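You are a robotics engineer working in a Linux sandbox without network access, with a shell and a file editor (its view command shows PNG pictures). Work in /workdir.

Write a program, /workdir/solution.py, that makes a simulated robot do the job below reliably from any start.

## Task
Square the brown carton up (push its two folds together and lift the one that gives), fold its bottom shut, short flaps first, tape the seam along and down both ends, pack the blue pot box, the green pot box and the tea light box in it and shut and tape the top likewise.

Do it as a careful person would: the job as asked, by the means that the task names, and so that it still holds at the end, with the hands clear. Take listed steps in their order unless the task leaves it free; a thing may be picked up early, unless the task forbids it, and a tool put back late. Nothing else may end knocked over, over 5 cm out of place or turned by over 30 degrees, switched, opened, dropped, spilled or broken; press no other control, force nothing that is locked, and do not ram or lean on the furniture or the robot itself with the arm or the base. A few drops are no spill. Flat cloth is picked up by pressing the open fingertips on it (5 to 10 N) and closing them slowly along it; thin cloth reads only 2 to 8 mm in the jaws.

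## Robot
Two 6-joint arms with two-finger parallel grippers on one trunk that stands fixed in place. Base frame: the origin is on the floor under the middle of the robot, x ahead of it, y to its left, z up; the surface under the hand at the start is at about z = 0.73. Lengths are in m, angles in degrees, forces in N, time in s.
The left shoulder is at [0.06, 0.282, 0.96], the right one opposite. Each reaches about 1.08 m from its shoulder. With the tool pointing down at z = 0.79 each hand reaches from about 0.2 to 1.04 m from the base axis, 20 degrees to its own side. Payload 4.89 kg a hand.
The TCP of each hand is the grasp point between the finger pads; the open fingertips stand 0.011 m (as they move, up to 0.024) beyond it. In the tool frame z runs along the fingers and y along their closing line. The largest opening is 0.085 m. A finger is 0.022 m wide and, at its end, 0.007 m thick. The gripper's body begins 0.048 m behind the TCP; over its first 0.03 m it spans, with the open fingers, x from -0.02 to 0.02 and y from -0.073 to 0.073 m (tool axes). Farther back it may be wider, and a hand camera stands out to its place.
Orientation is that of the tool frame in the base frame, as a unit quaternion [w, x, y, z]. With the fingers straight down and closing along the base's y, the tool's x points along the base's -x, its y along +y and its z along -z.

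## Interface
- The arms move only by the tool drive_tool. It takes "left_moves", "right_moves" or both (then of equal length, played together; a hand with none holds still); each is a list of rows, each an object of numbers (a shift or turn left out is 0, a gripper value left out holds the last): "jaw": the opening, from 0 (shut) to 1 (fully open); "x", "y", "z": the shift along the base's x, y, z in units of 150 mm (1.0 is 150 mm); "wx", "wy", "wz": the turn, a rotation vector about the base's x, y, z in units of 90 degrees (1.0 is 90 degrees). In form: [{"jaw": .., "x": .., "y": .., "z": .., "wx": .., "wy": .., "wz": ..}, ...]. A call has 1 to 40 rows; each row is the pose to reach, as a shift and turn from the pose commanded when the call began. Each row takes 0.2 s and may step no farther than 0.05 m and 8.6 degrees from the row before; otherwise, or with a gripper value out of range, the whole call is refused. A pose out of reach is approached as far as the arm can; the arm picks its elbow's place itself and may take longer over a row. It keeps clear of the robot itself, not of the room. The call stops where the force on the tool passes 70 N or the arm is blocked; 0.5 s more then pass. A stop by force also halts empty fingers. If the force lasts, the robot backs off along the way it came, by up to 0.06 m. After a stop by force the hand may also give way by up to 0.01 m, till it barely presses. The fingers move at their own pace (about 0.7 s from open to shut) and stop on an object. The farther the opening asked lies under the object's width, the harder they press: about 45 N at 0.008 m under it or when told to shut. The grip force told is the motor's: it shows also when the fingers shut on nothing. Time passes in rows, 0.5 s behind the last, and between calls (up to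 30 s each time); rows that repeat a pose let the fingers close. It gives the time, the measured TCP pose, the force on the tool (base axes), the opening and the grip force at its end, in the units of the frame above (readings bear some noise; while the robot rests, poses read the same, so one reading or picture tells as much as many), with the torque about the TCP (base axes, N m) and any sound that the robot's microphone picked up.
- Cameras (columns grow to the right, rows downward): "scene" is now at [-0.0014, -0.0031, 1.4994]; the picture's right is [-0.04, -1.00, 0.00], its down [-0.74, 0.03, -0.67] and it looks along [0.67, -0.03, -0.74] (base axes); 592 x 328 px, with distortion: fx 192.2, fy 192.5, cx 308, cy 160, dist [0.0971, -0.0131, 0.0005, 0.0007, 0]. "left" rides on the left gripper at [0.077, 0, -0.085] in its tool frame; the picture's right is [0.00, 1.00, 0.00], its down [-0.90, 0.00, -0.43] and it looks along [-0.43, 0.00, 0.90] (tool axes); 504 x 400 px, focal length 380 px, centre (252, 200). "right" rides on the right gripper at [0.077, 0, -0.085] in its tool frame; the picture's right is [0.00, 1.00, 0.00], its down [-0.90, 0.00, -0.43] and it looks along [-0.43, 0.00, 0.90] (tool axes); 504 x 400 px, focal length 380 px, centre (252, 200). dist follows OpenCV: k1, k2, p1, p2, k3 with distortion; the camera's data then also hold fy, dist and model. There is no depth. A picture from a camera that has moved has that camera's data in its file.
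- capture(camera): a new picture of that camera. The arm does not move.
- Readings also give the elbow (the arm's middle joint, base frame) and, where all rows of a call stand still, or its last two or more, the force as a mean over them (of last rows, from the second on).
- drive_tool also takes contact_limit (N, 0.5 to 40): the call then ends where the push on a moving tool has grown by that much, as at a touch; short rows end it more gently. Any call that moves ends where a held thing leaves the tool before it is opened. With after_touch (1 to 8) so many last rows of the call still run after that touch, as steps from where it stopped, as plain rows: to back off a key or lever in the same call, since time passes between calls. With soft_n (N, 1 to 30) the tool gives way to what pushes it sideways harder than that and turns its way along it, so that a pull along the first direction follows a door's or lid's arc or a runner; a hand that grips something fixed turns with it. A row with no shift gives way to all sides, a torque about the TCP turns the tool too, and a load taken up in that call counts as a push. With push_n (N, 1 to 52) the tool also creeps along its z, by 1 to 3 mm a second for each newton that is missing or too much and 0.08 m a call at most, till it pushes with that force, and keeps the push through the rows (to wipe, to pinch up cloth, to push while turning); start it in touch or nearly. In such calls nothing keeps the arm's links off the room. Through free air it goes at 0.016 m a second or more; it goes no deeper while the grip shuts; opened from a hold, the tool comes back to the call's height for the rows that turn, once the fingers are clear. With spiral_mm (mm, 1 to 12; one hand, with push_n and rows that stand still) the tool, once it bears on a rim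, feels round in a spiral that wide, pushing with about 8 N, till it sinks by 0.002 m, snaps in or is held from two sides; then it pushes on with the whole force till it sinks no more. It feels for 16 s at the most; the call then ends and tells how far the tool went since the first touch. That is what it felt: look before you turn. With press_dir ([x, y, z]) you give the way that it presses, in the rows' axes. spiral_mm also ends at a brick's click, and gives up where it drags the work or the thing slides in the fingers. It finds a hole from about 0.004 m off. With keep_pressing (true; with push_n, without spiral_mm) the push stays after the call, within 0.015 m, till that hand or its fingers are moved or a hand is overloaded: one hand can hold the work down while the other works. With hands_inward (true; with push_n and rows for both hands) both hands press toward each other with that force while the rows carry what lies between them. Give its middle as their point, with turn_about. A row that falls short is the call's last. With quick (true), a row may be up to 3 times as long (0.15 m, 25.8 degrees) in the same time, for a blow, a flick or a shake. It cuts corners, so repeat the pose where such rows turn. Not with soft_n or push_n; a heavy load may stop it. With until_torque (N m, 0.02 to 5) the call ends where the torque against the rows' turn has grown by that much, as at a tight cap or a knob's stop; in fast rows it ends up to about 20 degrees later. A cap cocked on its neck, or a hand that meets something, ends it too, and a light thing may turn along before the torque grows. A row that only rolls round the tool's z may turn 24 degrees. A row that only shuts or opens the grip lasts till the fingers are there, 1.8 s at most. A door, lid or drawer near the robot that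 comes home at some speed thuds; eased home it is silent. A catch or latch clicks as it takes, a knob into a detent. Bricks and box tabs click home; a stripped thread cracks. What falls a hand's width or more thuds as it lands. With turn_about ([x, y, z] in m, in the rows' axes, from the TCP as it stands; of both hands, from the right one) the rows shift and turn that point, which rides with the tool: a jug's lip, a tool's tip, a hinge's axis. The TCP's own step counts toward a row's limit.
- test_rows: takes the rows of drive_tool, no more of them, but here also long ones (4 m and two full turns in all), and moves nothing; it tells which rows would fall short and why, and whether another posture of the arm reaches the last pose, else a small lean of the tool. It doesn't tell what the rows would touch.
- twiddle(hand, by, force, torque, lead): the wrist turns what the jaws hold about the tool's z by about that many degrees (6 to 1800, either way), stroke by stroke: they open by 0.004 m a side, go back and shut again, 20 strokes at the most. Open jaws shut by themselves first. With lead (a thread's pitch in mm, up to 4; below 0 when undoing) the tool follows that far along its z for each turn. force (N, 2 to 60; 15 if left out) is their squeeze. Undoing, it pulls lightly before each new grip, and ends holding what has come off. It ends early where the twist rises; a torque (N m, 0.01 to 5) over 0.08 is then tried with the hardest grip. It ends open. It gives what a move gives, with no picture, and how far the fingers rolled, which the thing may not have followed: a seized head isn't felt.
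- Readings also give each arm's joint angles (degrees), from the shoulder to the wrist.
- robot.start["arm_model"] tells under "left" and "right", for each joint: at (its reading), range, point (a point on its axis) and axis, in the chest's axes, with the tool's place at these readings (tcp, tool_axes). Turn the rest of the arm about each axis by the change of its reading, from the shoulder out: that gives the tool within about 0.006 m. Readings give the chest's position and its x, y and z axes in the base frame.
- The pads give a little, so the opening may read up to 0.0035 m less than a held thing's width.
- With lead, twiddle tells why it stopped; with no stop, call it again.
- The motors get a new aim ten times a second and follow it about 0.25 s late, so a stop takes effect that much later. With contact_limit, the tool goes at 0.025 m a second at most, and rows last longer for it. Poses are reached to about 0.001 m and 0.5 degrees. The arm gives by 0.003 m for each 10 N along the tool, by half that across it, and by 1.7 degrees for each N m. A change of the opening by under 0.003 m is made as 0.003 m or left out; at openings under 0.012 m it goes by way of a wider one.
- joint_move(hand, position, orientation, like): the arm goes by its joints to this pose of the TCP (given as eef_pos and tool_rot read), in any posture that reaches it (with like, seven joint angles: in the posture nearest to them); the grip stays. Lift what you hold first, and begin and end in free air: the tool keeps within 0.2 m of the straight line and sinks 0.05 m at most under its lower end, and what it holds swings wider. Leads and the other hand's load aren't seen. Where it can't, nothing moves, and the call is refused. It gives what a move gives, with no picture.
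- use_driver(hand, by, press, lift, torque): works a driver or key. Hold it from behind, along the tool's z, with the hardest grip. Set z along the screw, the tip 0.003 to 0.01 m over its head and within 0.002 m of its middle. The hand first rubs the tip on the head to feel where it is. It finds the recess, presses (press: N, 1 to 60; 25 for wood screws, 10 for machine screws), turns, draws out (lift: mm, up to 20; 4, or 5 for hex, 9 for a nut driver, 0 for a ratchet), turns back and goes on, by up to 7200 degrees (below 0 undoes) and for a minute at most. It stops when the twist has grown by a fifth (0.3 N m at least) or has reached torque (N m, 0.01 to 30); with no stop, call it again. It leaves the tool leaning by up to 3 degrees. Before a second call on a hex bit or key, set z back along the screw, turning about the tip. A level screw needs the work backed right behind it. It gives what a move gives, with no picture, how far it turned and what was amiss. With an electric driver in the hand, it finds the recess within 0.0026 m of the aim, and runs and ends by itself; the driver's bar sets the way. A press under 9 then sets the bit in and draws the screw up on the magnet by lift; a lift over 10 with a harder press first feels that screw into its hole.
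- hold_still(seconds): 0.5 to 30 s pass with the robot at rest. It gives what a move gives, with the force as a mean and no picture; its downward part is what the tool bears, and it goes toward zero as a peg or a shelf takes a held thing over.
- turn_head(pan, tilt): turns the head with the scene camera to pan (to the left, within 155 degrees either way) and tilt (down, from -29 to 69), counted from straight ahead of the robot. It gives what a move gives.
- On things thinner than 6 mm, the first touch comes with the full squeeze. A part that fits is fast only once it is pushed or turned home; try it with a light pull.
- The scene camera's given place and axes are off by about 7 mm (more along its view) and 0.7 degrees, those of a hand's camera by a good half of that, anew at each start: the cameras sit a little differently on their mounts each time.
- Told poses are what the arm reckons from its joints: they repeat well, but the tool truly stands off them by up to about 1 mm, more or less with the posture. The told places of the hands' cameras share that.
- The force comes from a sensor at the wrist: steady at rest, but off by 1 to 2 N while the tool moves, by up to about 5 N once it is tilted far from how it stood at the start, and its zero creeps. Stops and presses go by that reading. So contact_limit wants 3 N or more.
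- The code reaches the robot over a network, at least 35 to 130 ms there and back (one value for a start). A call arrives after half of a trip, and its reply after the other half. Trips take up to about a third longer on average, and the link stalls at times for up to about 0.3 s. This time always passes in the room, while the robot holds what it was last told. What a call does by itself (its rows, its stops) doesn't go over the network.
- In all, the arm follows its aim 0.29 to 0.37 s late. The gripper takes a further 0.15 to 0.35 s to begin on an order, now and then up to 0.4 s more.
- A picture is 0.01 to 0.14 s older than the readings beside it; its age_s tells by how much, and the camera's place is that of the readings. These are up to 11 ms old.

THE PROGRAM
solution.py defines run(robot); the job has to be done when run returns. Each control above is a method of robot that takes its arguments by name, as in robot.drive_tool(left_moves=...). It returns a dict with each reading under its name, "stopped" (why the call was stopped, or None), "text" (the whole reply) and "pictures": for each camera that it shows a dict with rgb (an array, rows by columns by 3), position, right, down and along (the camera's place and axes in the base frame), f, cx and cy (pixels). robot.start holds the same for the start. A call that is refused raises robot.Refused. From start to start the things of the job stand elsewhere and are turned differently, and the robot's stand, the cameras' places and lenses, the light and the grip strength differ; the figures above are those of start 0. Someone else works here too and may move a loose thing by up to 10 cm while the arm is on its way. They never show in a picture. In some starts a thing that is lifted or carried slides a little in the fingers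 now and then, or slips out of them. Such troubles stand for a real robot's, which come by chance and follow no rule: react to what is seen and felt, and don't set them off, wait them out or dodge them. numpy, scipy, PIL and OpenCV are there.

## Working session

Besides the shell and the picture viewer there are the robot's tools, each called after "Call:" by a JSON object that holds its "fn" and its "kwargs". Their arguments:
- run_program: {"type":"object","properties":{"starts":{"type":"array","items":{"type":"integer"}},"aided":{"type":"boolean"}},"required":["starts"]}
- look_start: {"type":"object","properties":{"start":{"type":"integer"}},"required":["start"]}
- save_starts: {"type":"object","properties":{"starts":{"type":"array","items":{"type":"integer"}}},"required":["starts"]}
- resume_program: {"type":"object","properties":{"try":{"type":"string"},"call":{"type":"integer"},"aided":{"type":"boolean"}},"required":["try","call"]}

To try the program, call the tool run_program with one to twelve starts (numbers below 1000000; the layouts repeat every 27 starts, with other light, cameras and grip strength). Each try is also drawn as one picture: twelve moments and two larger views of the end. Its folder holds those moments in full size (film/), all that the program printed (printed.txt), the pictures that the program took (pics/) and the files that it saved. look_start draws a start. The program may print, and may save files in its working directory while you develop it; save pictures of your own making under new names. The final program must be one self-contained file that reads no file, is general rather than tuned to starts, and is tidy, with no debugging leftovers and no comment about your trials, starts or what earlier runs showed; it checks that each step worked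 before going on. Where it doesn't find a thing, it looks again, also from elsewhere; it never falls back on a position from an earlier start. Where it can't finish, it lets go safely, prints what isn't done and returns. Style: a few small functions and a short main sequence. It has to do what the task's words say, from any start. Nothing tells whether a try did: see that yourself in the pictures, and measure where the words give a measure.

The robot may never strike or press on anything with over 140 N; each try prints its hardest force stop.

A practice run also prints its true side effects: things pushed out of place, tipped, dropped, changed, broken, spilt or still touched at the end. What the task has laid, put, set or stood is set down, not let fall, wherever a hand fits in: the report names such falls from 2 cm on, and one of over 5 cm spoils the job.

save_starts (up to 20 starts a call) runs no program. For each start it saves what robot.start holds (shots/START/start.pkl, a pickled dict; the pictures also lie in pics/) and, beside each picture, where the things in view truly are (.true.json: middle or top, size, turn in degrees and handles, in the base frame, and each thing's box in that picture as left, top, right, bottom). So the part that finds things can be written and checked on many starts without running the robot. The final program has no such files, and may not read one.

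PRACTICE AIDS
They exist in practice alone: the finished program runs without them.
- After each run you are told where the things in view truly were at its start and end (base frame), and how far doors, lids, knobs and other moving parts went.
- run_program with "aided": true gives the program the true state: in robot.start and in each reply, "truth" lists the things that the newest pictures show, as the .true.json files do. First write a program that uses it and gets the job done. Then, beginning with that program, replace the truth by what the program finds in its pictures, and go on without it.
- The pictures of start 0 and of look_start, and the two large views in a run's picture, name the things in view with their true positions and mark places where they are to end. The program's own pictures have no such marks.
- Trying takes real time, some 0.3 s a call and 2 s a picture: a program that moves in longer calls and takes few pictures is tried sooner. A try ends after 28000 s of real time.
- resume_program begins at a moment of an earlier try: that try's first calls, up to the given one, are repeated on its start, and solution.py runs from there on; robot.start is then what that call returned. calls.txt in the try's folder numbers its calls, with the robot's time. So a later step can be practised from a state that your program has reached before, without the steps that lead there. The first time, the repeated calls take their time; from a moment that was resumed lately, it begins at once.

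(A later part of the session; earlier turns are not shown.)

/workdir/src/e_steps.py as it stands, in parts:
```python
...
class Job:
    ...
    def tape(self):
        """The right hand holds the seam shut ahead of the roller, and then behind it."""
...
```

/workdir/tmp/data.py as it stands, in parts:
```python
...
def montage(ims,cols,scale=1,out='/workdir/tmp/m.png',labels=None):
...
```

Call:
{"fn": "run_program", "kwargs": {"starts": [161,162,163,164,165,166,167,168,169,170,171,172], "aided": false}}

```text
start 161: the program ran to its end; ended at 890 s after 376 calls; force stops 0; side effects: none; picture: runs/058_start161/film.png
truly, at the start (base frame, m): blue pot box middle [0.563, -0.302, 0.763], turned 72.0 degrees; brown carton inside top [0.729, 0.124, 0.815], turned -146.0 degrees; green pot box middle [0.484, -0.05, 0.763], turned -107.0 degrees; tea light box middle [0.419, -0.199, 0.76], turned -81.0 degrees; brown carton left bottom flap middle [0.732, 0.172, 0.75], turned to 0.0 degrees (shut 90.0, open 0.0); brown carton front bottom flap middle [0.705, 0.158, 0.744], turned to 0.0 degrees (shut 90.0, open 0.0); brown carton right top flap middle [0.66, -0.077, 0.746], turned to -0.0 degrees (shut 90.0, open 0.0); brown carton back top flap middle [0.687, -0.063, 0.753], turned to 0.0 degrees (shut 90.0, open 0.0); brown carton right wall middle [0.613, -0.009, 0.746], turned to 2.0 degrees (shut 90.0, open 0.0); brown carton back bottom flap middle [0.589, 0.079, 0.753], turned to 0.0 degrees (shut 90.0, open 0.0); brown carton back wall middle [0.638, 0.008, 0.753], turned to 178.0 degrees (shut 90.0, open 0.0); brown carton left wall middle [0.779, 0.104, 0.75], turned to 2.0 degrees (shut 90.0, open 0.0); carton leaflet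 middle [0.871, -0.259, 0.863], turned -141.0 degrees; brown carton right bottom flap middle [0.567, 0.059, 0.746], turned to -0.0 degrees (shut 90.0, open 0.0); red tape gun middle [0.92, 0.251, 0.771], turned -50.0 degrees; packing board middle [0.708, 0.033, 0.736], turned -135.0 degrees
truly, at the end (base frame, m): brown carton right top flap middle [0.486, -0.071, 0.832], turned to 105.6 degrees (shut 90.0, open 0.0); brown carton right wall middle [0.459, -0.093, 0.794], turned to 89.0 degrees (shut 90.0, open 0.0)
truly, parts that move: brown carton left bottom flap turns from 90 (shut) to 0 (open) degrees: 0 at the start, 0 to 172 on the way, 100.1 at the end; brown carton front bottom flap turns from 90 (shut) to 0 (open) degrees: 0 at the start, 0 to 91.2 on the way, 90.4 at the end; brown carton right top flap turns from 90 (shut) to 0 (open) degrees: -0 at the start, -0 to 172 on the way, 105.6 at the end; brown carton back top flap turns from 90 (shut) to 0 (open) degrees: 0 at the start, -98.4 to 91.2 on the way, 91.2 at the end; brown carton right wall turns from 90 (shut) to 0 (open) degrees: 2 at the start, 2 to 135 on the way, 89 at the end; brown carton back bottom flap turns from 90 (shut) to 0 (open) degrees: 0 at the start, 0 to 90.8 on the way, 90.3 at the end; brown carton back wall turns from 90 (shut) to 0 (open) degrees: 178 at the start, 45 to 178 on the way, 91 at the end; brown carton left wall turns from 90 (shut) to 0 (open) degrees: 2 at the start, 2 to 135 on the way, 89 at the end

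start 162: the program ran to its end; ended at 1011 s after 432 calls; force stops 0; side effects: none; picture: runs/058_start162/film.png
truly, at the start (base frame, m): blue pot box middle [0.669, -0.038, 0.763], turned -82.0 degrees; brown carton inside top [0.841, 0.204, 0.815], turned -137.0 degrees; green pot box middle [0.496, -0.116, 0.763], turned 81.0 degrees; tea light box middle [0.515, -0.004, 0.76], turned -51.0 degrees; brown carton front bottom flap middle [0.812, 0.235, 0.744], turned to 0.0 degrees (shut 90.0, open 0.0); brown carton left bottom flap middle [0.837, 0.253, 0.75], turned to 0.0 degrees (shut 90.0, open 0.0); brown carton back bottom flap middle [0.71, 0.14, 0.753], turned to 0.0 degrees (shut 90.0, open 0.0); brown carton right bottom flap middle [0.69, 0.116, 0.746], turned to -0.0 degrees (shut 90.0, open 0.0); brown carton left wall middle [0.893, 0.192, 0.75], turned to 2.0 degrees (shut 90.0, open 0.0); packing board middle [0.781, 0.109, 0.736], turned -135.0 degrees; brown carton right wall middle [0.746, 0.056, 0.746], turned to 2.0 degrees (shut 90.0, open 0.0); brown carton back wall middle [0.768, 0.077, 0.753], turned to 178.0 degrees (shut 90.0, open 0.0); brown carton right top flap middle [0.803, -0.004, 0.746], turned to -0.0 degrees (shut 90.0, open 0.0); brown carton back top flap middle [0.827, 0.013, 0.753], turned to 0.0 degrees (shut 90.0, open 0.0); red tape gun middle [0.995, 0.325, 0.771], turned -50.0 degrees
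truly, at the end (base frame, m): brown carton right top flap middle [0.482, -0.058, 0.834], turned to 101.1 degrees (shut 90.0, open 0.0); brown carton right wall middle [0.456, -0.08, 0.794], turned to 87.9 degrees (shut 90.0, open 0.0)
truly, parts that move: brown carton front bottom flap turns from 90 (shut) to 0 (open) degrees: 0 at the start, 0 to 90.7 on the way, 90.1 at the end; brown carton left bottom flap turns from 90 (shut) to 0 (open) degrees: 0 at the start, 0 to 172 on the way, 96.3 at the end; brown carton back bottom flap turns from 90 (shut) to 0 (open) degrees: 0 at the start, 0 to 90.7 on the way, 90.1 at the end; brown carton right bottom flap turns from 90 (shut) to 0 (open) degrees: -0 at the start, -0 to 172 on the way, 100.2 at the end; brown carton left wall turns from 90 (shut) to 0 (open) degrees: 2 at the start, 2 to 135 on the way, 87.9 at the end; brown carton right wall turns from 90 (shut) to 0 (open) degrees: 2 at the start, 2 to 135 on the way, 87.9 at the end; brown carton back wall turns from 90 (shut) to 0 (open) degrees: 178 at the start, 45 to 178 on the way, 92.1 at the end; brown carton right top flap turns from 90 (shut) to 0 (open) degrees: -0 at the start, -0 to 172 on the way, 101.1 at the end

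start 163: the program ran to its end; ended at 995 s after 433 calls; force stops 0; side effects: none; picture: runs/058_start163/film.png
truly, at the start (base frame, m): brown carton middle [0.39, 0.486, 0.744], turned -86.0 degrees; blue pot box middle [0.371, 0.186, 0.763], turned 11.0 degrees; brown carton inside top [0.346, 0.483, 0.815], turned -86.0 degrees; green pot box middle [0.427, 0.103, 0.763], turned -118.0 degrees; tea light box middle [0.267, 0.111, 0.76], turned 95.0 degrees; brown carton left wall middle [0.388, 0.516, 0.75], turned to 2.0 degrees (shut 90.0, open 0.0); brown carton left bottom flap middle [0.306, 0.51, 0.75], turned to 0.0 degrees (shut 90.0, open 0.0); brown carton left top flap middle [0.471, 0.521, 0.75], turned to 0.0 degrees (shut 90.0, open 0.0); packing board middle [0.422, 0.474, 0.736], turned -90.0 degrees; brown carton front bottom flap middle [0.304, 0.48, 0.744], turned to 0.0 degrees (shut 90.0, open 0.0); brown carton front top flap middle [0.477, 0.492, 0.744], turned to 0.0 degrees (shut 90.0, open 0.0); brown carton back wall middle [0.4, 0.346, 0.753], turned to 178.0 degrees (shut 90.0, open 0.0); brown carton back bottom flap middle [0.314, 0.34, 0.753], turned to 0.0 degrees (shut 90.0, open 0.0); brown carton back top flap middle [0.486, 0.352, 0.753], turned to 0.0 degrees (shut 90.0, open 0.0); brown carton right wall middle [0.402, 0.316, 0.746], turned to 2.0 degrees (shut 90.0, open 0.0); red tape gun middle [0.42, 0.777, 0.771], turned -5.0 degrees
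truly, at the end (base frame, m): packing board middle [0.423, 0.474, 0.736], turned -90.0 degrees; brown carton back top flap middle [0.468, 0.179, 0.845], turned to 90.6 degrees (shut 90.0, open 0.0); brown carton back wall middle [0.437, 0.196, 0.794], turned to 92.6 degrees (shut 90.0, open 0.0); brown carton front top flap middle [0.535, 0.15, 0.845], turned to 90.6 degrees (shut 90.0, open 0.0); carton leaflet middle [0.766, 0.366, 0.863], turned -86.0 degrees; brown carton right top flap middle [0.468, 0.106, 0.834], turned to 101.3 degrees (shut 90.0, open 0.0); red tape gun middle [0.419, 0.776, 0.771], turned -5.0 degrees
truly, parts that move: brown carton left wall turns from 90 (shut) to 0 (open) degrees: 2 at the start, 2 to 135 on the way, 87.4 at the end; brown carton left bottom flap turns from 90 (shut) to 0 (open) degrees: 0 at the start, 0 to 172 on the way, 91.3 at the end; brown carton left top flap turns from 90 (shut) to 0 (open) degrees: 0 at the start, 0 to 172 on the way, 100.7 at the end; brown carton front bottom flap turns from 90 (shut) to 0 (open) degrees: 0 at the start, 0 to 90.6 on the way, 90 at the end; brown carton front top flap turns from 90 (shut) to 0 (open) degrees: 0 at the start, -98.1 to 90.7 on the way, 90.6 at the end; brown carton back wall turns from 90 (shut) to 0 (open) degrees: 178 at the start, 45 to 178 on the way, 92.6 at the end; brown carton back bottom flap turns from 90 (shut) to 0 (open) degrees: 0 at the start, 0 to 90.7 on the way, 90 at the end; brown carton back top flap turns from 90 (shut) to 0 (open) degrees: 0 at the start, -98.5 to 90.7 on the way, 90.6 at the end

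start 164: the program ran to its end; ended at 899 s after 383 calls; force stops 0; side effects: none; picture: runs/058_start164/film.png
truly, at the start (base frame, m): blue pot box middle [0.318, -0.167, 0.763], turned -73.0 degrees; brown carton inside top [0.689, 0.099, 0.815], turned -135.0 degrees; green pot box middle [0.525, -0.389, 0.761], turned 82.0 degrees; tea light box middle [0.465, -0.235, 0.76], turned 55.0 degrees; carton leaflet middle [0.857, -0.318, 0.863], turned -131.0 degrees; brown carton left bottom flap middle [0.683, 0.147, 0.75], turned to 0.0 degrees (shut 90.0, open 0.0); brown carton front bottom flap middle [0.659, 0.129, 0.744], turned to 0.0 degrees (shut 90.0, open 0.0); brown carton right top flap middle [0.658, -0.111, 0.746], turned to -0.0 degrees (shut 90.0, open 0.0); brown carton back top flap middle [0.682, -0.092, 0.753], turned to 0.0 degrees (shut 90.0, open 0.0); brown carton back bottom flap middle [0.56, 0.03, 0.753], turned to 0.0 degrees (shut 90.0, open 0.0); brown carton left wall middle [0.741, 0.089, 0.75], turned to 2.0 degrees (shut 90.0, open 0.0); packing board middle [0.678, 0.011, 0.736], turned -135.0 degrees; brown carton back wall middle [0.621, -0.031, 0.753], turned to 178.0 degrees (shut 90.0, open 0.0); brown carton left top flap middle [0.8, 0.031, 0.75], turned to 0.0 degrees (shut 90.0, open 0.0); red tape gun middle [0.891, 0.227, 0.771], turned -50.0 degrees; brown carton front top flap middle [0.781, 0.007, 0.744], turned to 0.0 degrees (shut 90.0, open 0.0)
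truly, at the end (base frame, m): 
truly, parts that move: brown carton left bottom flap turns from 90 (shut) to 0 (open) degrees: 0 at the start, 0 to 172 on the way, 95.5 at the end; brown carton front bottom flap turns from 90 (shut) to 0 (open) degrees: 0 at the start, 0 to 90.6 on the way, 90.1 at the end; brown carton right top flap turns from 90 (shut) to 0 (open) degrees: -0 at the start, -0 to 172 on the way, 100.9 at the end; brown carton back top flap turns from 90 (shut) to 0 (open) degrees: 0 at the start, -101.2 to 90.7 on the way, 90.6 at the end; brown carton back bottom flap turns from 90 (shut) to 0 (open) degrees: 0 at the start, 0 to 90.7 on the way, 90.1 at the end; brown carton left wall turns from 90 (shut) to 0 (open) degrees: 2 at the start, 2 to 135 on the way, 87.4 at the end; brown carton back wall turns from 90 (shut) to 0 (open) degrees: 178 at the start, 45 to 178 on the way, 92.6 at the end; brown carton left top flap turns from 90 (shut) to 0 (open) degrees: 0 at the start, 0 to 172 on the way, 100.1 at the end

start 165: the program ran to its end; ended at 833 s after 356 calls; force stops 0; side effects: none; picture: runs/058_start165/film.png
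truly, at the start (base frame, m): brown carton middle [0.737, 0.211, 0.744], turned -131.0 degrees; blue pot box middle [0.474, -0.048, 0.763], turned 34.0 degrees; brown carton inside top [0.704, 0.24, 0.815], turned -131.0 degrees; green pot box middle [0.565, -0.076, 0.763], turned 114.0 degrees; tea light box middle [0.376, 0.053, 0.76], turned 167.0 degrees; brown carton left bottom flap middle [0.695, 0.288, 0.75], turned to 0.0 degrees (shut 90.0, open 0.0); brown carton front bottom flap middle [0.672, 0.268, 0.744], turned to 0.0 degrees (shut 90.0, open 0.0); brown carton left wall middle [0.757, 0.234, 0.75], turned to 2.0 degrees (shut 90.0, open 0.0); brown carton right top flap middle [0.688, 0.029, 0.746], turned to -0.0 degrees (shut 90.0, open 0.0); brown carton right wall middle [0.626, 0.082, 0.746], turned to 2.0 degrees (shut 90.0, open 0.0); brown carton back top flap middle [0.711, 0.049, 0.753], turned to 0.0 degrees (shut 90.0, open 0.0); brown carton back bottom flap middle [0.58, 0.162, 0.753], turned to 0.0 degrees (shut 90.0, open 0.0); brown carton back wall middle [0.646, 0.105, 0.753], turned to 178.0 degrees (shut 90.0, open 0.0); red tape gun middle [0.873, 0.369, 0.771], turned -50.0 degrees; brown carton right bottom flap middle [0.564, 0.137, 0.746], turned to -0.0 degrees (shut 90.0, open 0.0); packing board middle [0.659, 0.155, 0.736], turned -135.0 degrees
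truly, at the end (base frame, m): brown carton back top flap middle [0.557, 0.178, 0.844], turned to 91.1 degrees (shut 90.0, open 0.0); brown carton back wall middle [0.532, 0.203, 0.794], turned to 91.0 degrees (shut 90.0, open 0.0); brown carton front top flap middle [0.61, 0.129, 0.844], turned to 91.0 degrees (shut 90.0, open 0.0); brown carton right top flap middle [0.536, 0.106, 0.832], turned to 105.2 degrees (shut 90.0, open 0.0)
truly, parts that move: brown carton left bottom flap turns from 90 (shut) to 0 (open) degrees: 0 at the start, 0 to 172 on the way, 97.4 at the end; brown carton front bottom flap turns from 90 (shut) to 0 (open) degrees: 0 at the start, 0 to 91.3 on the way, 90.4 at the end; brown carton left wall turns from 90 (shut) to 0 (open) degrees: 2 at the start, 2 to 135 on the way, 89 at the end; brown carton right top flap turns from 90 (shut) to 0 (open) degrees: -0 at the start, -0 to 172 on the way, 105.2 at the end; brown carton right wall turns from 90 (shut) to 0 (open) degrees: 2 at the start, 2 to 135 on the way, 89 at the end; brown carton back top flap turns from 90 (shut) to 0 (open) degrees: 0 at the start, -98.7 to 91.2 on the way, 91.1 at the end; brown carton back bottom flap turns from 90 (shut) to 0 (open) degrees: 0 at the start, 0 to 91 on the way, 90.4 at the end; brown carton back wall turns from 90 (shut) to 0 (open) degrees: 178 at the start, 45 to 178 on the way, 91 at the end

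start 166: the program ran to its end; ended at 847 s after 374 calls; force stops 0; side effects: none; picture: runs/058_start166/film.png
truly, at the start (base frame, m): blue pot box middle [0.505, -0.244, 0.763], turned -149.0 degrees; brown carton inside top [0.59, 0.202, 0.815], turned -131.0 degrees; green pot box middle [0.302, 0.008, 0.763], turned 87.0 degrees; tea light box middle [0.371, -0.048, 0.76], turned 59.0 degrees; brown carton left bottom flap middle [0.581, 0.249, 0.75], turned to 0.0 degrees (shut 90.0, open 0.0); brown carton left wall middle [0.644, 0.195, 0.75], turned to 2.0 degrees (shut 90.0, open 0.0); brown carton front bottom flap middle [0.559, 0.229, 0.744], turned to 0.0 degrees (shut 90.0, open 0.0); brown carton right top flap middle [0.575, -0.01, 0.746], turned to -0.0 degrees (shut 90.0, open 0.0); brown carton back top flap middle [0.597, 0.01, 0.753], turned to 0.0 degrees (shut 90.0, open 0.0); carton leaflet middle [0.842, -0.158, 0.863], turned -138.0 degrees; brown carton left top flap middle [0.706, 0.141, 0.75], turned to 0.0 degrees (shut 90.0, open 0.0); red tape gun middle [0.843, 0.333, 0.771], turned -50.0 degrees; brown carton front top flap middle [0.689, 0.116, 0.744], turned to 0.0 degrees (shut 90.0, open 0.0); packing board middle [0.631, 0.116, 0.736], turned -135.0 degrees; brown carton back wall middle [0.532, 0.067, 0.753], turned to 178.0 degrees (shut 90.0, open 0.0); brown carton back bottom flap middle [0.467, 0.123, 0.753], turned to 0.0 degrees (shut 90.0, open 0.0)
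truly, at the end (base frame, m): brown carton back top flap middle [0.555, 0.146, 0.845], turned to 90.8 degrees (shut 90.0, open 0.0); brown carton back wall middle [0.53, 0.171, 0.794], turned to 91.6 degrees (shut 90.0, open 0.0); brown carton front top flap middle [0.609, 0.098, 0.845], turned to 90.8 degrees (shut 90.0, open 0.0); brown carton right top flap middle [0.535, 0.075, 0.834], turned to 101.7 degrees (shut 90.0, open 0.0)
truly, parts that move: brown carton left bottom flap turns from 90 (shut) to 0 (open) degrees: 0 at the start, 0 to 172 on the way, 99.9 at the end; brown carton left wall turns from 90 (shut) to 0 (open) degrees: 2 at the start, 2 to 135 on the way, 88.4 at the end; brown carton front bottom flap turns from 90 (shut) to 0 (open) degrees: 0 at the start, 0 to 91 on the way, 90.3 at the end; brown carton right top flap turns from 90 (shut) to 0 (open) degrees: -0 at the start, -0 to 172 on the way, 101.7 at the end; brown carton back top flap turns from 90 (shut) to 0 (open) degrees: 0 at the start, -98 to 90.8 on the way, 90.8 at the end; brown carton left top flap turns from 90 (shut) to 0 (open) degrees: 0 at the start, 0 to 172 on the way, 99.9 at the end; brown carton front top flap turns from 90 (shut) to 0 (open) degrees: 0 at the start, -98.2 to 90.8 on the way, 90.8 at the end; brown carton back wall turns from 90 (shut) to 0 (open) degrees: 178 at the start, 45 to 178 on the way, 91.6 at the end

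start 167: the program ran to its end; ended at 868 s after 378 calls; force stops 0; side effects: none; picture: runs/058_start167/film.png
truly, at the start (base frame, m): blue pot box middle [0.583, -0.203, 0.76], turned -168.0 degrees; brown carton inside top [0.69, 0.192, 0.815], turned -162.0 degrees; green pot box middle [0.412, -0.153, 0.763], turned 19.0 degrees; tea light box middle [0.368, -0.011, 0.76], turned -153.0 degrees; carton leaflet middle [0.841, -0.177, 0.863], turned -139.0 degrees; brown carton left bottom flap middle [0.707, 0.237, 0.75], turned to 0.0 degrees (shut 90.0, open 0.0); brown carton front bottom flap middle [0.677, 0.231, 0.744], turned to 0.0 degrees (shut 90.0, open 0.0); brown carton left wall middle [0.733, 0.159, 0.75], turned to 2.0 degrees (shut 90.0, open 0.0); brown carton back bottom flap middle [0.544, 0.187, 0.753], turned to 0.0 degrees (shut 90.0, open 0.0); red tape gun middle [0.854, 0.325, 0.771], turned -50.0 degrees; packing board middle [0.64, 0.109, 0.736], turned -135.0 degrees; brown carton back wall middle [0.571, 0.105, 0.753], turned to 178.0 degrees (shut 90.0, open 0.0); brown carton back top flap middle [0.598, 0.023, 0.753], turned to 0.0 degrees (shut 90.0, open 0.0); brown carton left top flap middle [0.759, 0.08, 0.75], turned to 0.0 degrees (shut 90.0, open 0.0); brown carton front top flap middle [0.731, 0.067, 0.744], turned to 0.0 degrees (shut 90.0, open 0.0)
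truly, at the end (base frame, m): brown carton back top flap middle [0.566, 0.134, 0.845], turned to 90.6 degrees (shut 90.0, open 0.0); brown carton back wall middle [0.541, 0.159, 0.794], turned to 92.6 degrees (shut 90.0, open 0.0)
truly, parts that move: brown carton left bottom flap turns from 90 (shut) to 0 (open) degrees: 0 at the start, 0 to 172 on the way, 96.1 at the end; brown carton front bottom flap turns from 90 (shut) to 0 (open) degrees: 0 at the start, 0 to 90.6 on the way, 90.1 at the end; brown carton left wall turns from 90 (shut) to 0 (open) degrees: 2 at the start, 2 to 135 on the way, 87.4 at the end; brown carton back bottom flap turns from 90 (shut) to 0 (open) degrees: 0 at the start, 0 to 90.7 on the way, 90.1 at the end; brown carton back wall turns from 90 (shut) to 0 (open) degrees: 178 at the start, 45 to 178 on the way, 92.6 at the end; brown carton back top flap turns from 90 (shut) to 0 (open) degrees: 0 at the start, -97.9 to 90.7 on the way, 90.6 at the end; brown carton left top flap turns from 90 (shut) to 0 (open) degrees: 0 at the start, 0 to 172 on the way, 100.9 at the end; brown carton front top flap turns from 90 (shut) to 0 (open) degrees: 0 at the start, -98.6 to 90.6 on the way, 90.6 at the end

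start 168: the program ran to its end; ended at 911 s after 377 calls; force stops 0; side effects: none; picture: runs/058_start168/film.png
truly, at the start (base frame, m): brown carton middle [0.671, 0.115, 0.744], turned -135.0 degrees; blue pot box middle [0.471, -0.124, 0.763], turned -71.0 degrees; brown carton inside top [0.64, 0.147, 0.815], turned -135.0 degrees; green pot box middle [0.4, -0.263, 0.763], turned 55.0 degrees; tea light box middle [0.272, -0.089, 0.76], turned 31.0 degrees; brown carton right top flap middle [0.611, -0.063, 0.746], turned to -0.0 degrees (shut 90.0, open 0.0); brown carton back top flap middle [0.635, -0.045, 0.753], turned to 0.0 degrees (shut 90.0, open 0.0); red tape gun middle [0.841, 0.276, 0.771], turned -50.0 degrees; brown carton right wall middle [0.552, -0.006, 0.746], turned to 2.0 degrees (shut 90.0, open 0.0); brown carton back wall middle [0.573, 0.016, 0.753], turned to 178.0 degrees (shut 90.0, open 0.0); brown carton left bottom flap middle [0.634, 0.195, 0.75], turned to 0.0 degrees (shut 90.0, open 0.0); carton leaflet middle [0.843, -0.169, 0.863], turned -131.0 degrees; brown carton front bottom flap middle [0.61, 0.176, 0.744], turned to 0.0 degrees (shut 90.0, open 0.0); brown carton left wall middle [0.692, 0.137, 0.75], turned to 2.0 degrees (shut 90.0, open 0.0); brown carton back bottom flap middle [0.512, 0.076, 0.753], turned to 0.0 degrees (shut 90.0, open 0.0); packing board middle [0.629, 0.059, 0.736], turned -135.0 degrees
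truly, at the end (base frame, m): brown carton back top flap middle [0.568, 0.136, 0.845], turned to 90.8 degrees (shut 90.0, open 0.0); brown carton back wall middle [0.542, 0.161, 0.794], turned to 91.6 degrees (shut 90.0, open 0.0)
truly, parts that move: brown carton right top flap turns from 90 (shut) to 0 (open) degrees: -0 at the start, -0 to 172 on the way, 102.1 at the end; brown carton back top flap turns from 90 (shut) to 0 (open) degrees: 0 at the start, -98.5 to 90.9 on the way, 90.8 at the end; brown carton right wall turns from 90 (shut) to 0 (open) degrees: 2 at the start, 2 to 135 on the way, 88.4 at the end; brown carton back wall turns from 90 (shut) to 0 (open) degrees: 178 at the start, 45 to 178 on the way, 91.6 at the end; brown carton left bottom flap turns from 90 (shut) to 0 (open) degrees: 0 at the start, 0 to 172 on the way, 100.1 at the end; brown carton front bottom flap turns from 90 (shut) to 0 (open) degrees: 0 at the start, 0 to 90.9 on the way, 90.2 at the end; brown carton left wall turns from 90 (shut) to 0 (open) degrees: 2 at the start, 2 to 135 on the way, 88.4 at the end; brown carton back bottom flap turns from 90 (shut) to 0 (open) degrees: 0 at the start, 0 to 90.7 on the way, 90.2 at the end

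start 169: the program ran to its end; ended at 306 s after 106 calls; force stops 0; side effects: none; picture: runs/058_start169/film.png
truly, at the start (base frame, m): brown carton middle [0.691, 0.139, 0.744], turned -154.0 degrees; blue pot box middle [0.423, -0.204, 0.763], turned -179.0 degrees; brown carton inside top [0.671, 0.179, 0.815], turned -154.0 degrees; green pot box middle [0.416, -0.078, 0.763], turned -149.0 degrees; tea light box middle [0.334, -0.032, 0.76], turned 22.0 degrees; brown carton right top flap middle [0.574, -0.009, 0.746], turned to -0.0 degrees (shut 90.0, open 0.0); brown carton back top flap middle [0.603, 0.0, 0.753], turned to 0.0 degrees (shut 90.0, open 0.0); brown carton left bottom flap middle [0.681, 0.227, 0.75], turned to 0.0 degrees (shut 90.0, open 0.0); red tape gun middle [0.853, 0.336, 0.771], turned -49.0 degrees; brown carton front bottom flap middle [0.653, 0.217, 0.744], turned to 0.0 degrees (shut 90.0, open 0.0); brown carton right wall middle [0.538, 0.065, 0.746], turned to 2.0 degrees (shut 90.0, open 0.0); brown carton back wall middle [0.565, 0.078, 0.753], turned to 178.0 degrees (shut 90.0, open 0.0); carton leaflet middle [0.826, -0.121, 0.863], turned -137.0 degrees; brown carton left wall middle [0.718, 0.153, 0.75], turned to 2.0 degrees (shut 90.0, open 0.0); brown carton front top flap middle [0.729, 0.062, 0.744], turned to 0.0 degrees (shut 90.0, open 0.0); brown carton back bottom flap middle [0.527, 0.155, 0.753], turned to 0.0 degrees (shut 90.0, open 0.0)
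truly, at the end (base frame, m): blue pot box middle [0.423, -0.204, 0.763], turned -179.0 degrees; brown carton inside top [0.671, 0.179, 0.815], turned -154.0 degrees; green pot box middle [0.519, -0.17, 0.763], turned 136.0 degrees; tea light box middle [0.784, 0.101, 0.768], turned 46.0 degrees; brown carton back bottom flap middle [0.527, 0.155, 0.753], turned to 0.0 degrees (shut 90.0, open 0.0); brown carton front bottom flap middle [0.653, 0.217, 0.744], turned to 0.0 degrees (shut 90.0, open 0.0); brown carton left bottom flap middle [0.682, 0.226, 0.75], turned to 0.0 degrees (shut 90.0, open 0.0)
truly, parts that move: brown carton right top flap turns from 90 (shut) to 0 (open) degrees: -0 at the start, -0 to -0 on the way, -0 at the end; brown carton back top flap turns from 90 (shut) to 0 (open) degrees: 0 at the start, 0 to 0 on the way, 0 at the end; brown carton left bottom flap turns from 90 (shut) to 0 (open) degrees: 0 at the start, 0 to 0 on the way, 0 at the end; brown carton front bottom flap turns from 90 (shut) to 0 (open) degrees: 0 at the start, 0 to 0 on the way, 0 at the end; brown carton right wall turns from 90 (shut) to 0 (open) degrees: 2 at the start, 2 to 2 on the way, 2 at the end; brown carton back wall turns from 90 (shut) to 0 (open) degrees: 178 at the start, 178 to 178 on the way, 178 at the end; brown carton left wall turns from 90 (shut) to 0 (open) degrees: 2 at the start, 2 to 2 on the way, 2 at the end; brown carton front top flap turns from 90 (shut) to 0 (open) degrees: 0 at the start, 0 to 0 on the way, 0 at the end
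Stopped: the flat carton is not where it should be. Not done: square the carton up, fold the short flaps of the bottom, fold the long flaps of the bottom, tape the seam of the bottom, turn the carton over, spread the long flaps, pack the blue pot box, pack the green pot box, pack the tea light box, fold the short flaps of the top, fold the long flaps of the top, tape the seam of the top, take the hands away.

start 170: the program ran to its end; ended at 841 s after 352 calls; force stops 0; side effects: none; picture: runs/058_start170/film.png
truly, at the start (base frame, m): brown carton middle [0.677, 0.162, 0.744], turned -134.0 degrees; blue pot box middle [0.5, -0.238, 0.763], turned 87.0 degrees; brown carton inside top [0.645, 0.193, 0.815], turned -134.0 degrees; green pot box middle [0.332, -0.094, 0.763], turned -43.0 degrees; tea light box middle [0.338, 0.056, 0.756], turned 59.0 degrees; carton leaflet middle [0.829, -0.162, 0.863], turned -135.0 degrees; brown carton right top flap middle [0.618, -0.018, 0.746], turned to -0.0 degrees (shut 90.0, open 0.0); brown carton back top flap middle [0.642, 0.001, 0.753], turned to 0.0 degrees (shut 90.0, open 0.0); brown carton left bottom flap middle [0.639, 0.241, 0.75], turned to 0.0 degrees (shut 90.0, open 0.0); brown carton front bottom flap middle [0.615, 0.222, 0.744], turned to 0.0 degrees (shut 90.0, open 0.0); brown carton left wall middle [0.698, 0.184, 0.75], turned to 2.0 degrees (shut 90.0, open 0.0); red tape gun middle [0.846, 0.324, 0.771], turned -49.0 degrees; brown carton back wall middle [0.58, 0.061, 0.753], turned to 178.0 degrees (shut 90.0, open 0.0); brown carton left top flap middle [0.758, 0.126, 0.75], turned to 0.0 degrees (shut 90.0, open 0.0); packing board middle [0.636, 0.105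, 0.736], turned -134.0 degrees; brown carton front top flap middle [0.739, 0.102, 0.744], turned to 0.0 degrees (shut 90.0, open 0.0)
truly, at the end (base frame, m): brown carton back top flap middle [0.54, 0.188, 0.844], turned to 91.1 degrees (shut 90.0, open 0.0); brown carton back wall middle [0.514, 0.212, 0.794], turned to 90.5 degrees (shut 90.0, open 0.0); brown carton front top flap middle [0.594, 0.14, 0.844], turned to 91.1 degrees (shut 90.0, open 0.0); brown carton right top flap middle [0.521, 0.115, 0.833], turned to 102.9 degrees (shut 90.0, open 0.0); brown carton right wall middle [0.497, 0.089, 0.794], turned to 89.5 degrees (shut 90.0, open 0.0)
truly, parts that move: brown carton right top flap turns from 90 (shut) to 0 (open) degrees: -0 at the start, -0 to 172 on the way, 102.9 at the end; brown carton back top flap turns from 90 (shut) to 0 (open) degrees: 0 at the start, -100.9 to 91.2 on the way, 91.1 at the end; brown carton left bottom flap turns from 90 (shut) to 0 (open) degrees: 0 at the start, 0 to 172 on the way, 98.2 at the end; brown carton front bottom flap turns from 90 (shut) to 0 (open) degrees: 0 at the start, 0 to 91.5 on the way, 90.7 at the end; brown carton left wall turns from 90 (shut) to 0 (open) degrees: 2 at the start, 2 to 135 on the way, 89.5 at the end; brown carton back wall turns from 90 (shut) to 0 (open) degrees: 178 at the start, 45 to 178 on the way, 90.5 at the end; brown carton left top flap turns from 90 (shut) to 0 (open) degrees: 0 at the start, 0 to 172 on the way, 101.7 at the end; brown carton front top flap turns from 90 (shut) to 0 (open) degrees: 0 at the start, -97.5 to 91.1 on the way, 91.1 at the end

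start 171: the program ran to its end; ended at 869 s after 362 calls; force stops 0; side effects: none; picture: runs/058_start171/film.png
truly, at the start (base frame, m): brown carton middle [0.702, 0.211, 0.744], turned -134.0 degrees; blue pot box middle [0.523, -0.052, 0.763], turned 35.0 degrees; brown carton inside top [0.67, 0.242, 0.815], turned -134.0 degrees; green pot box middle [0.61, -0.097, 0.763], turned 66.0 degrees; tea light box middle [0.461, -0.005, 0.76], turned -141.0 degrees; brown carton left bottom flap middle [0.664, 0.29, 0.75], turned to 0.0 degrees (shut 90.0, open 0.0); brown carton front bottom flap middle [0.64, 0.272, 0.744], turned to 0.0 degrees (shut 90.0, open 0.0); brown carton left wall middle [0.723, 0.233, 0.75], turned to 2.0 degrees (shut 90.0, open 0.0); carton leaflet middle [0.899, -0.08, 0.863], turned -124.0 degrees; brown carton back bottom flap middle [0.542, 0.172, 0.753], turned to 0.0 degrees (shut 90.0, open 0.0); brown carton right top flap middle [0.642, 0.032, 0.746], turned to -0.0 degrees (shut 90.0, open 0.0); red tape gun middle [0.872, 0.372, 0.771], turned -49.0 degrees; brown carton back top flap middle [0.666, 0.051, 0.753], turned to 0.0 degrees (shut 90.0, open 0.0); packing board middle [0.66, 0.154, 0.736], turned -134.0 degrees; brown carton back wall middle [0.604, 0.111, 0.753], turned to 178.0 degrees (shut 90.0, open 0.0); brown carton left top flap middle [0.782, 0.175, 0.75], turned to 0.0 degrees (shut 90.0, open 0.0)
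truly, at the end (base frame, m): tea light box middle [1.09, 0.367, 0.803], turned 108.0 degrees; packing board middle [0.66, 0.154, 0.736], turned -134.0 degrees; brown carton right wall middle [0.994, 0.341, 0.799], turned to 87.4 degrees (shut 90.0, open 0.0); brown carton right top flap middle [1.029, 0.354, 0.836], turned to 100.8 degrees (shut 90.0, open 0.0); red tape gun middle [0.914, 0.323, 0.771], turned -50.0 degrees; brown carton back top flap middle [1.08, 0.414, 0.863], turned to 50.5 degrees (shut 90.0, open 0.0); brown carton back wall middle [1.068, 0.437, 0.789], turned to 92.6 degrees (shut 90.0, open 0.0); brown carton front top flap middle [1.112, 0.328, 0.87], turned to 42.6 degrees (shut 90.0, open 0.0); brown carton back bottom flap middle [1.076, 0.4, 0.74], turned to 90.1 degrees (shut 90.0, open 0.0); brown carton left top flap middle [1.158, 0.388, 0.827], turned to 100.8 degrees (shut 90.0, open 0.0); carton leaflet middle [0.899, -0.08, 0.863], turned -124.0 degrees; kiln stack board middle [0.76, 0.06, 0.579], turned -135.0 degrees
truly, parts that move: brown carton left bottom flap turns from 90 (shut) to 0 (open) degrees: 0 at the start, 0 to 172 on the way, 96.6 at the end; brown carton front bottom flap turns from 90 (shut) to 0 (open) degrees: 0 at the start, 0 to 90.6 on the way, 90.1 at the end; brown carton left wall turns from 90 (shut) to 0 (open) degrees: 2 at the start, 2 to 135 on the way, 87.4 at the end; brown carton back bottom flap turns from 90 (shut) to 0 (open) degrees: 0 at the start, 0 to 90.7 on the way, 90.1 at the end; brown carton right top flap turns from 90 (shut) to 0 (open) degrees: -0 at the start, -0 to 172 on the way, 100.8 at the end; brown carton back top flap turns from 90 (shut) to 0 (open) degrees: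 0 at the start, -98.4 to 90.7 on the way, 50.5 at the end; brown carton back wall turns from 90 (shut) to 0 (open) degrees: 178 at the start, 45 to 178 on the way, 92.6 at the end; brown carton left top flap turns from 90 (shut) to 0 (open) degrees: 0 at the start, 0 to 172 on the way, 100.8 at the end
Stopped: nothing was felt where something should be. Not done: tape the seam of the top, take the hands away.

start 172: the program ran to its end; ended at 922 s after 409 calls; force stops 0; side effects: none; picture: runs/058_start172/film.png
truly, at the start (base frame, m): brown carton middle [0.76, 0.266, 0.744], turned -133.0 degrees; blue pot box middle [0.613, -0.173, 0.759], turned -110.0 degrees; brown carton inside top [0.727, 0.296, 0.815], turned -133.0 degrees; green pot box middle [0.431, 0.116, 0.763], turned -144.0 degrees; tea light box middle [0.448, -0.001, 0.76], turned -143.0 degrees; brown carton left bottom flap middle [0.72, 0.344, 0.75], turned to 0.0 degrees (shut 90.0, open 0.0); brown carton front bottom flap middle [0.696, 0.324, 0.744], turned to 0.0 degrees (shut 90.0, open 0.0); brown carton left wall middle [0.78, 0.288, 0.75], turned to 2.0 degrees (shut 90.0, open 0.0); brown carton back bottom flap middle [0.601, 0.222, 0.753], turned to 0.0 degrees (shut 90.0, open 0.0); packing board middle [0.719, 0.207, 0.736], turned -133.0 degrees; brown carton back wall middle [0.664, 0.163, 0.753], turned to 178.0 degrees (shut 90.0, open 0.0); brown carton right top flap middle [0.704, 0.085, 0.746], turned to -0.0 degrees (shut 90.0, open 0.0); brown carton left top flap middle [0.84, 0.232, 0.75], turned to 0.0 degrees (shut 90.0, open 0.0); brown carton right wall middle [0.644, 0.141, 0.746], turned to 2.0 degrees (shut 90.0, open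 0.0); brown carton front top flap middle [0.823, 0.207, 0.744], turned to 0.0 degrees (shut 90.0, open 0.0); brown carton back top flap middle [0.728, 0.104, 0.753], turned to 0.0 degrees (shut 90.0, open 0.0)
truly, at the end (base frame, m): brown carton back top flap middle [0.549, 0.145, 0.845], turned to 90.8 degrees (shut 90.0, open 0.0); brown carton back wall middle [0.523, 0.17, 0.794], turned to 91.8 degrees (shut 90.0, open 0.0); brown carton front top flap middle [0.603, 0.098, 0.845], turned to 90.7 degrees (shut 90.0, open 0.0); brown carton right top flap middle [0.528, 0.074, 0.834], turned to 100.9 degrees (shut 90.0, open 0.0)
truly, parts that move: brown carton left bottom flap turns from 90 (shut) to 0 (open) degrees: 0 at the start, 0 to 172 on the way, 95.8 at the end; brown carton front bottom flap turns from 90 (shut) to 0 (open) degrees: 0 at the start, 0 to 90.8 on the way, 90.2 at the end; brown carton left wall turns from 90 (shut) to 0 (open) degrees: 2 at the start, 2 to 135 on the way, 88.2 at the end; brown carton back bottom flap turns from 90 (shut) to 0 (open) degrees: 0 at the start, 0 to 90.8 on the way, 90.2 at the end; brown carton back wall turns from 90 (shut) to 0 (open) degrees: 178 at the start, 45 to 178 on the way, 91.8 at the end; brown carton right top flap turns from 90 (shut) to 0 (open) degrees: -0 at the start, -0 to 172 on the way, 100.9 at the end; brown carton left top flap turns from 90 (shut) to 0 (open) degrees: 0 at the start, 0 to 172 on the way, 100.3 at the end; brown carton right wall turns from 90 (shut) to 0 (open) degrees: 2 at the start, 2 to 135 on the way, 88.2 at the end
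```

View /workdir/runs/058_start171/film.png

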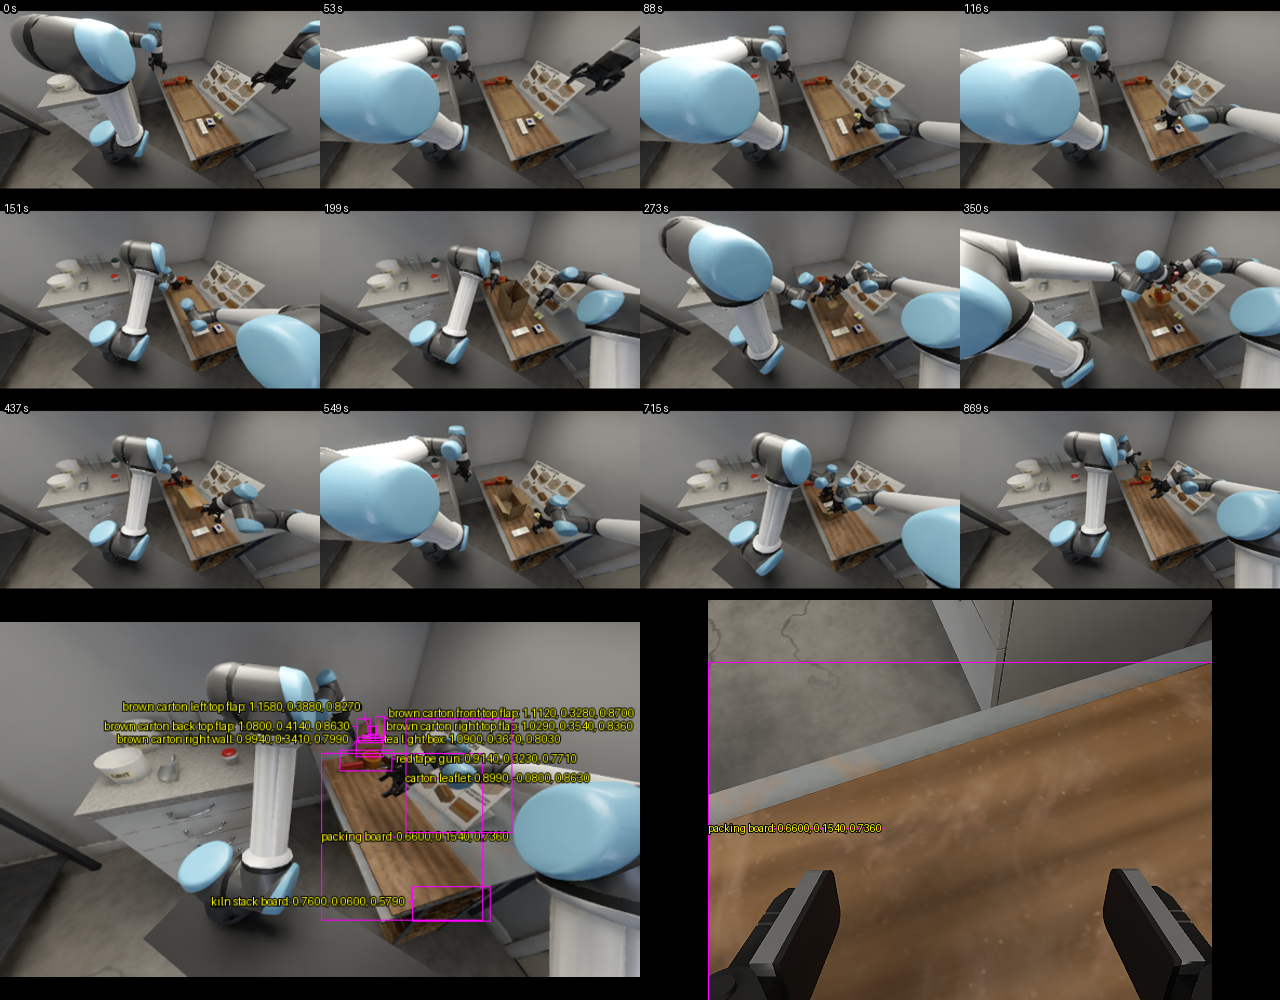

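View /workdir/runs/058_start169/film.png

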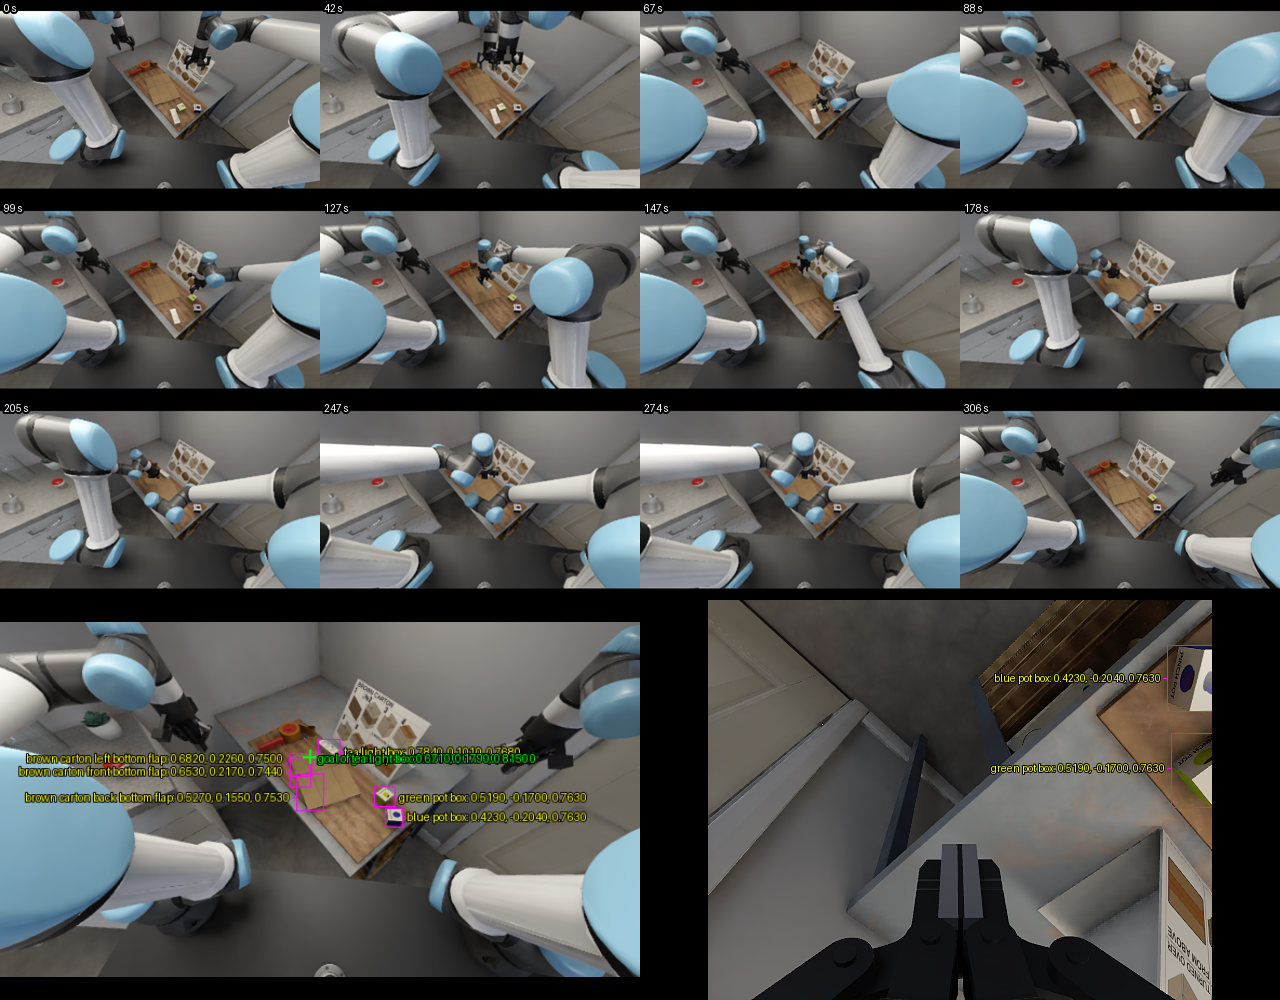

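```bash
cd /workdir
ls runs/058_start171 runs/058_start171/pics | head -30; tail -60 runs/058_start171/calls.txt | cut -c1-260
```

```text
runs/058_start171:
calls.txt
film
film.png
pics
printed.txt
solution.py

runs/058_start171/pics:
000_left.json
000_left.png
000_right.json
000_right.png
000_scene.json
000_scene.png
001_scene.json
001_scene.png
005_left.json
005_left.png
006_right.json
006_right.png
009_left.json
009_left.png
013_right.json
013_right.png
018_right.json
018_right.png
021_right.json
021_right.png
036_right.json
303 739.2 s drive_tool
304 740.6 s drive_tool
305 742.0 s drive_tool
306 743.4 s drive_tool
307 745.4 s drive_tool
308 750.9 s drive_tool
309 753.4 s drive_tool
310 761.3 s drive_tool
311 762.7 s drive_tool
312 764.0 s drive_tool
313 765.4 s drive_tool
314 766.8 s drive_tool
315 768.2 s drive_tool
316 770.0 s drive_tool
317 773.1 s drive_tool
318 773.2 s capture
319 780.3 s drive_tool
320 783.5 s drive_tool
321 783.6 s capture
322 789.7 s drive_tool
323 792.3 s drive_tool
324 794.3 s drive_tool
325 794.4 s capture
326 802.9 s drive_tool
327 807.1 s drive_tool
328 807.2 s capture
329 811.3 s drive_tool
330 812.7 s drive_tool
331 814.1 s drive_tool
332 815.5 s drive_tool
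333 816.9 s drive_tool
334 818.2 s drive_tool
335 819.6 s drive_tool
336 821.0 s drive_tool
337 822.4 s drive_tool
338 823.8 s drive_tool
339 825.2 s drive_tool
340 826.6 s drive_tool
341 829.5 s drive_tool
342 832.5 s drive_tool
343 840.0 s drive_tool
344 841.6 s drive_tool
345 841.7 s capture
346 847.5 s drive_tool
347 848.9 s drive_tool
348 850.3 s drive_tool
349 851.6 s drive_tool
350 853.0 s drive_tool
351 854.4 s drive_tool
352 855.9 s drive_tool
353 857.3 s drive_tool
354 858.6 s drive_tool
355 860.0 s drive_tool
356 861.4 s drive_tool
357 863.2 s drive_tool
358 864.6 s drive_tool
359 866.0 s drive_tool
360 866.1 s capture
361 869.1 s drive_tool
362 869.2 s capture
```

```bash
cd /workdir && cat tmp/around.sh; cat tmp/data.py; ls runs/058_start171/pics | grep png | tail -16; ls runs/058_start169/pics | grep png; ls runs/058_start171/film
```

```text
# around.sh RUN from to [width]
awk -v a=$2 -v b=$3 '/^ *[0-9]+ [t a-z]/ && $1+0>0 {n=$1+0} n>=a && n<=b' /workdir/runs/$1/log.txt | grep -E '^ *[0-9]+ |=>|Astray|Trouble:' | grep -v 'raise ' | sed -E 's/ [a-z]+=[-0-9.]+//g; s/square_up>make_room>//; s/the commanded pose now.*//' | cut -c1-${4:-170}
import pickle,glob,collections,os
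def shots(pats=('04[014]_*','03[4679]_*')):
    out=[]
    for p in pats:
        for d in sorted(glob.glob('/workdir/runs/'+p)):
            if os.path.exists(d+'/shots.pkl'):
                for s in pickle.load(open(d+'/shots.pkl','rb')): s['run']=d.split('/')[-1].replace('start',''); out.append(s)
    return out
def montage(ims,cols,scale=1,out='/workdir/tmp/m.png',labels=None):
    import cv2,numpy as np
    ims=[cv2.resize(np.ascontiguousarray(i[...,::-1] if i.ndim==3 else np.dstack([i]*3)),None,fx=scale,fy=scale,interpolation=cv2.INTER_AREA) for i in ims]
    H=max(i.shape[0] for i in ims); W=max(i.shape[1] for i in ims); m=np.zeros(((len(ims)+cols-1)//cols*H,cols*W,3),np.uint8)
    for k,im in enumerate(ims):
        if labels: cv2.putText(im,str(labels[k]),(3,13),0,0.42,(0,255,255),1)
        m[k//cols*H:k//cols*H+im.shape[0],k%cols*W:k%cols*W+im.shape[1]]=im
    cv2.imwrite(out,m)
305_right.png
310_right.png
314_right.png
316_right.png
329_right.png
331_left.png
332_right.png
342_left.png
343_right.png
361_left.png
364_left.png
369_left.png
372_left.png
390_left.png
405_left.png
407_left.png
000_left.png
000_right.png
000_scene.png
001_scene.png
005_left.png
006_right.png
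009_left.png
013_right.png
018_right.png
021_right.png
036_right.png
043_right.png
048_right.png
053_right.png
063_right.png
067_left.png
068_right.png
070_left.png
073_left.png
076_left.png
077_right.png
083_left.png
085_left.png
088_left.png
089_right.png
095_left.png
097_left.png
100_left.png
101_right.png
106_left.png
109_left.png
112_left.png
113_right.png
118_left.png
120_left.png
123_left.png
124_right.png
00_0s.png
01_53s.png
02_88s.png
03_116s.png
04_151s.png
05_199s.png
06_273s.png
07_350s.png
08_437s.png
09_549s.png
10_715s.png
11_869s.png
```

```bash
cd /workdir && cat > tmp/pics.py <<'EOF'
# pics.py RUN cols scale name...   -> tmp/m.png
import sys,cv2,glob,os
sys.path.insert(0,'/workdir/tmp')
from data import montage
run,cols,scale=sys.argv[1],int(sys.argv[2]),float(sys.argv[3])
al=sorted(glob.glob('/workdir/runs/%s/pics/*.png'%run))
sel=sys.argv[4]
a,b=[int(x) if x else None for x in sel.split(':')]
fs=al[a:b]
montage([cv2.imread(f)[...,::-1] for f in fs],cols,scale,labels=[os.path.basename(f)[:-4] for f in fs])
EOF
python3 tmp/pics.py 058_start171 4 0.75 -12: && cp tmp/m.png tmp/m1.png; python3 tmp/pics.py 058_start169 4 0.75 8:24 && cp tmp/m.png tmp/m2.png
```

```text
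(no output)
```

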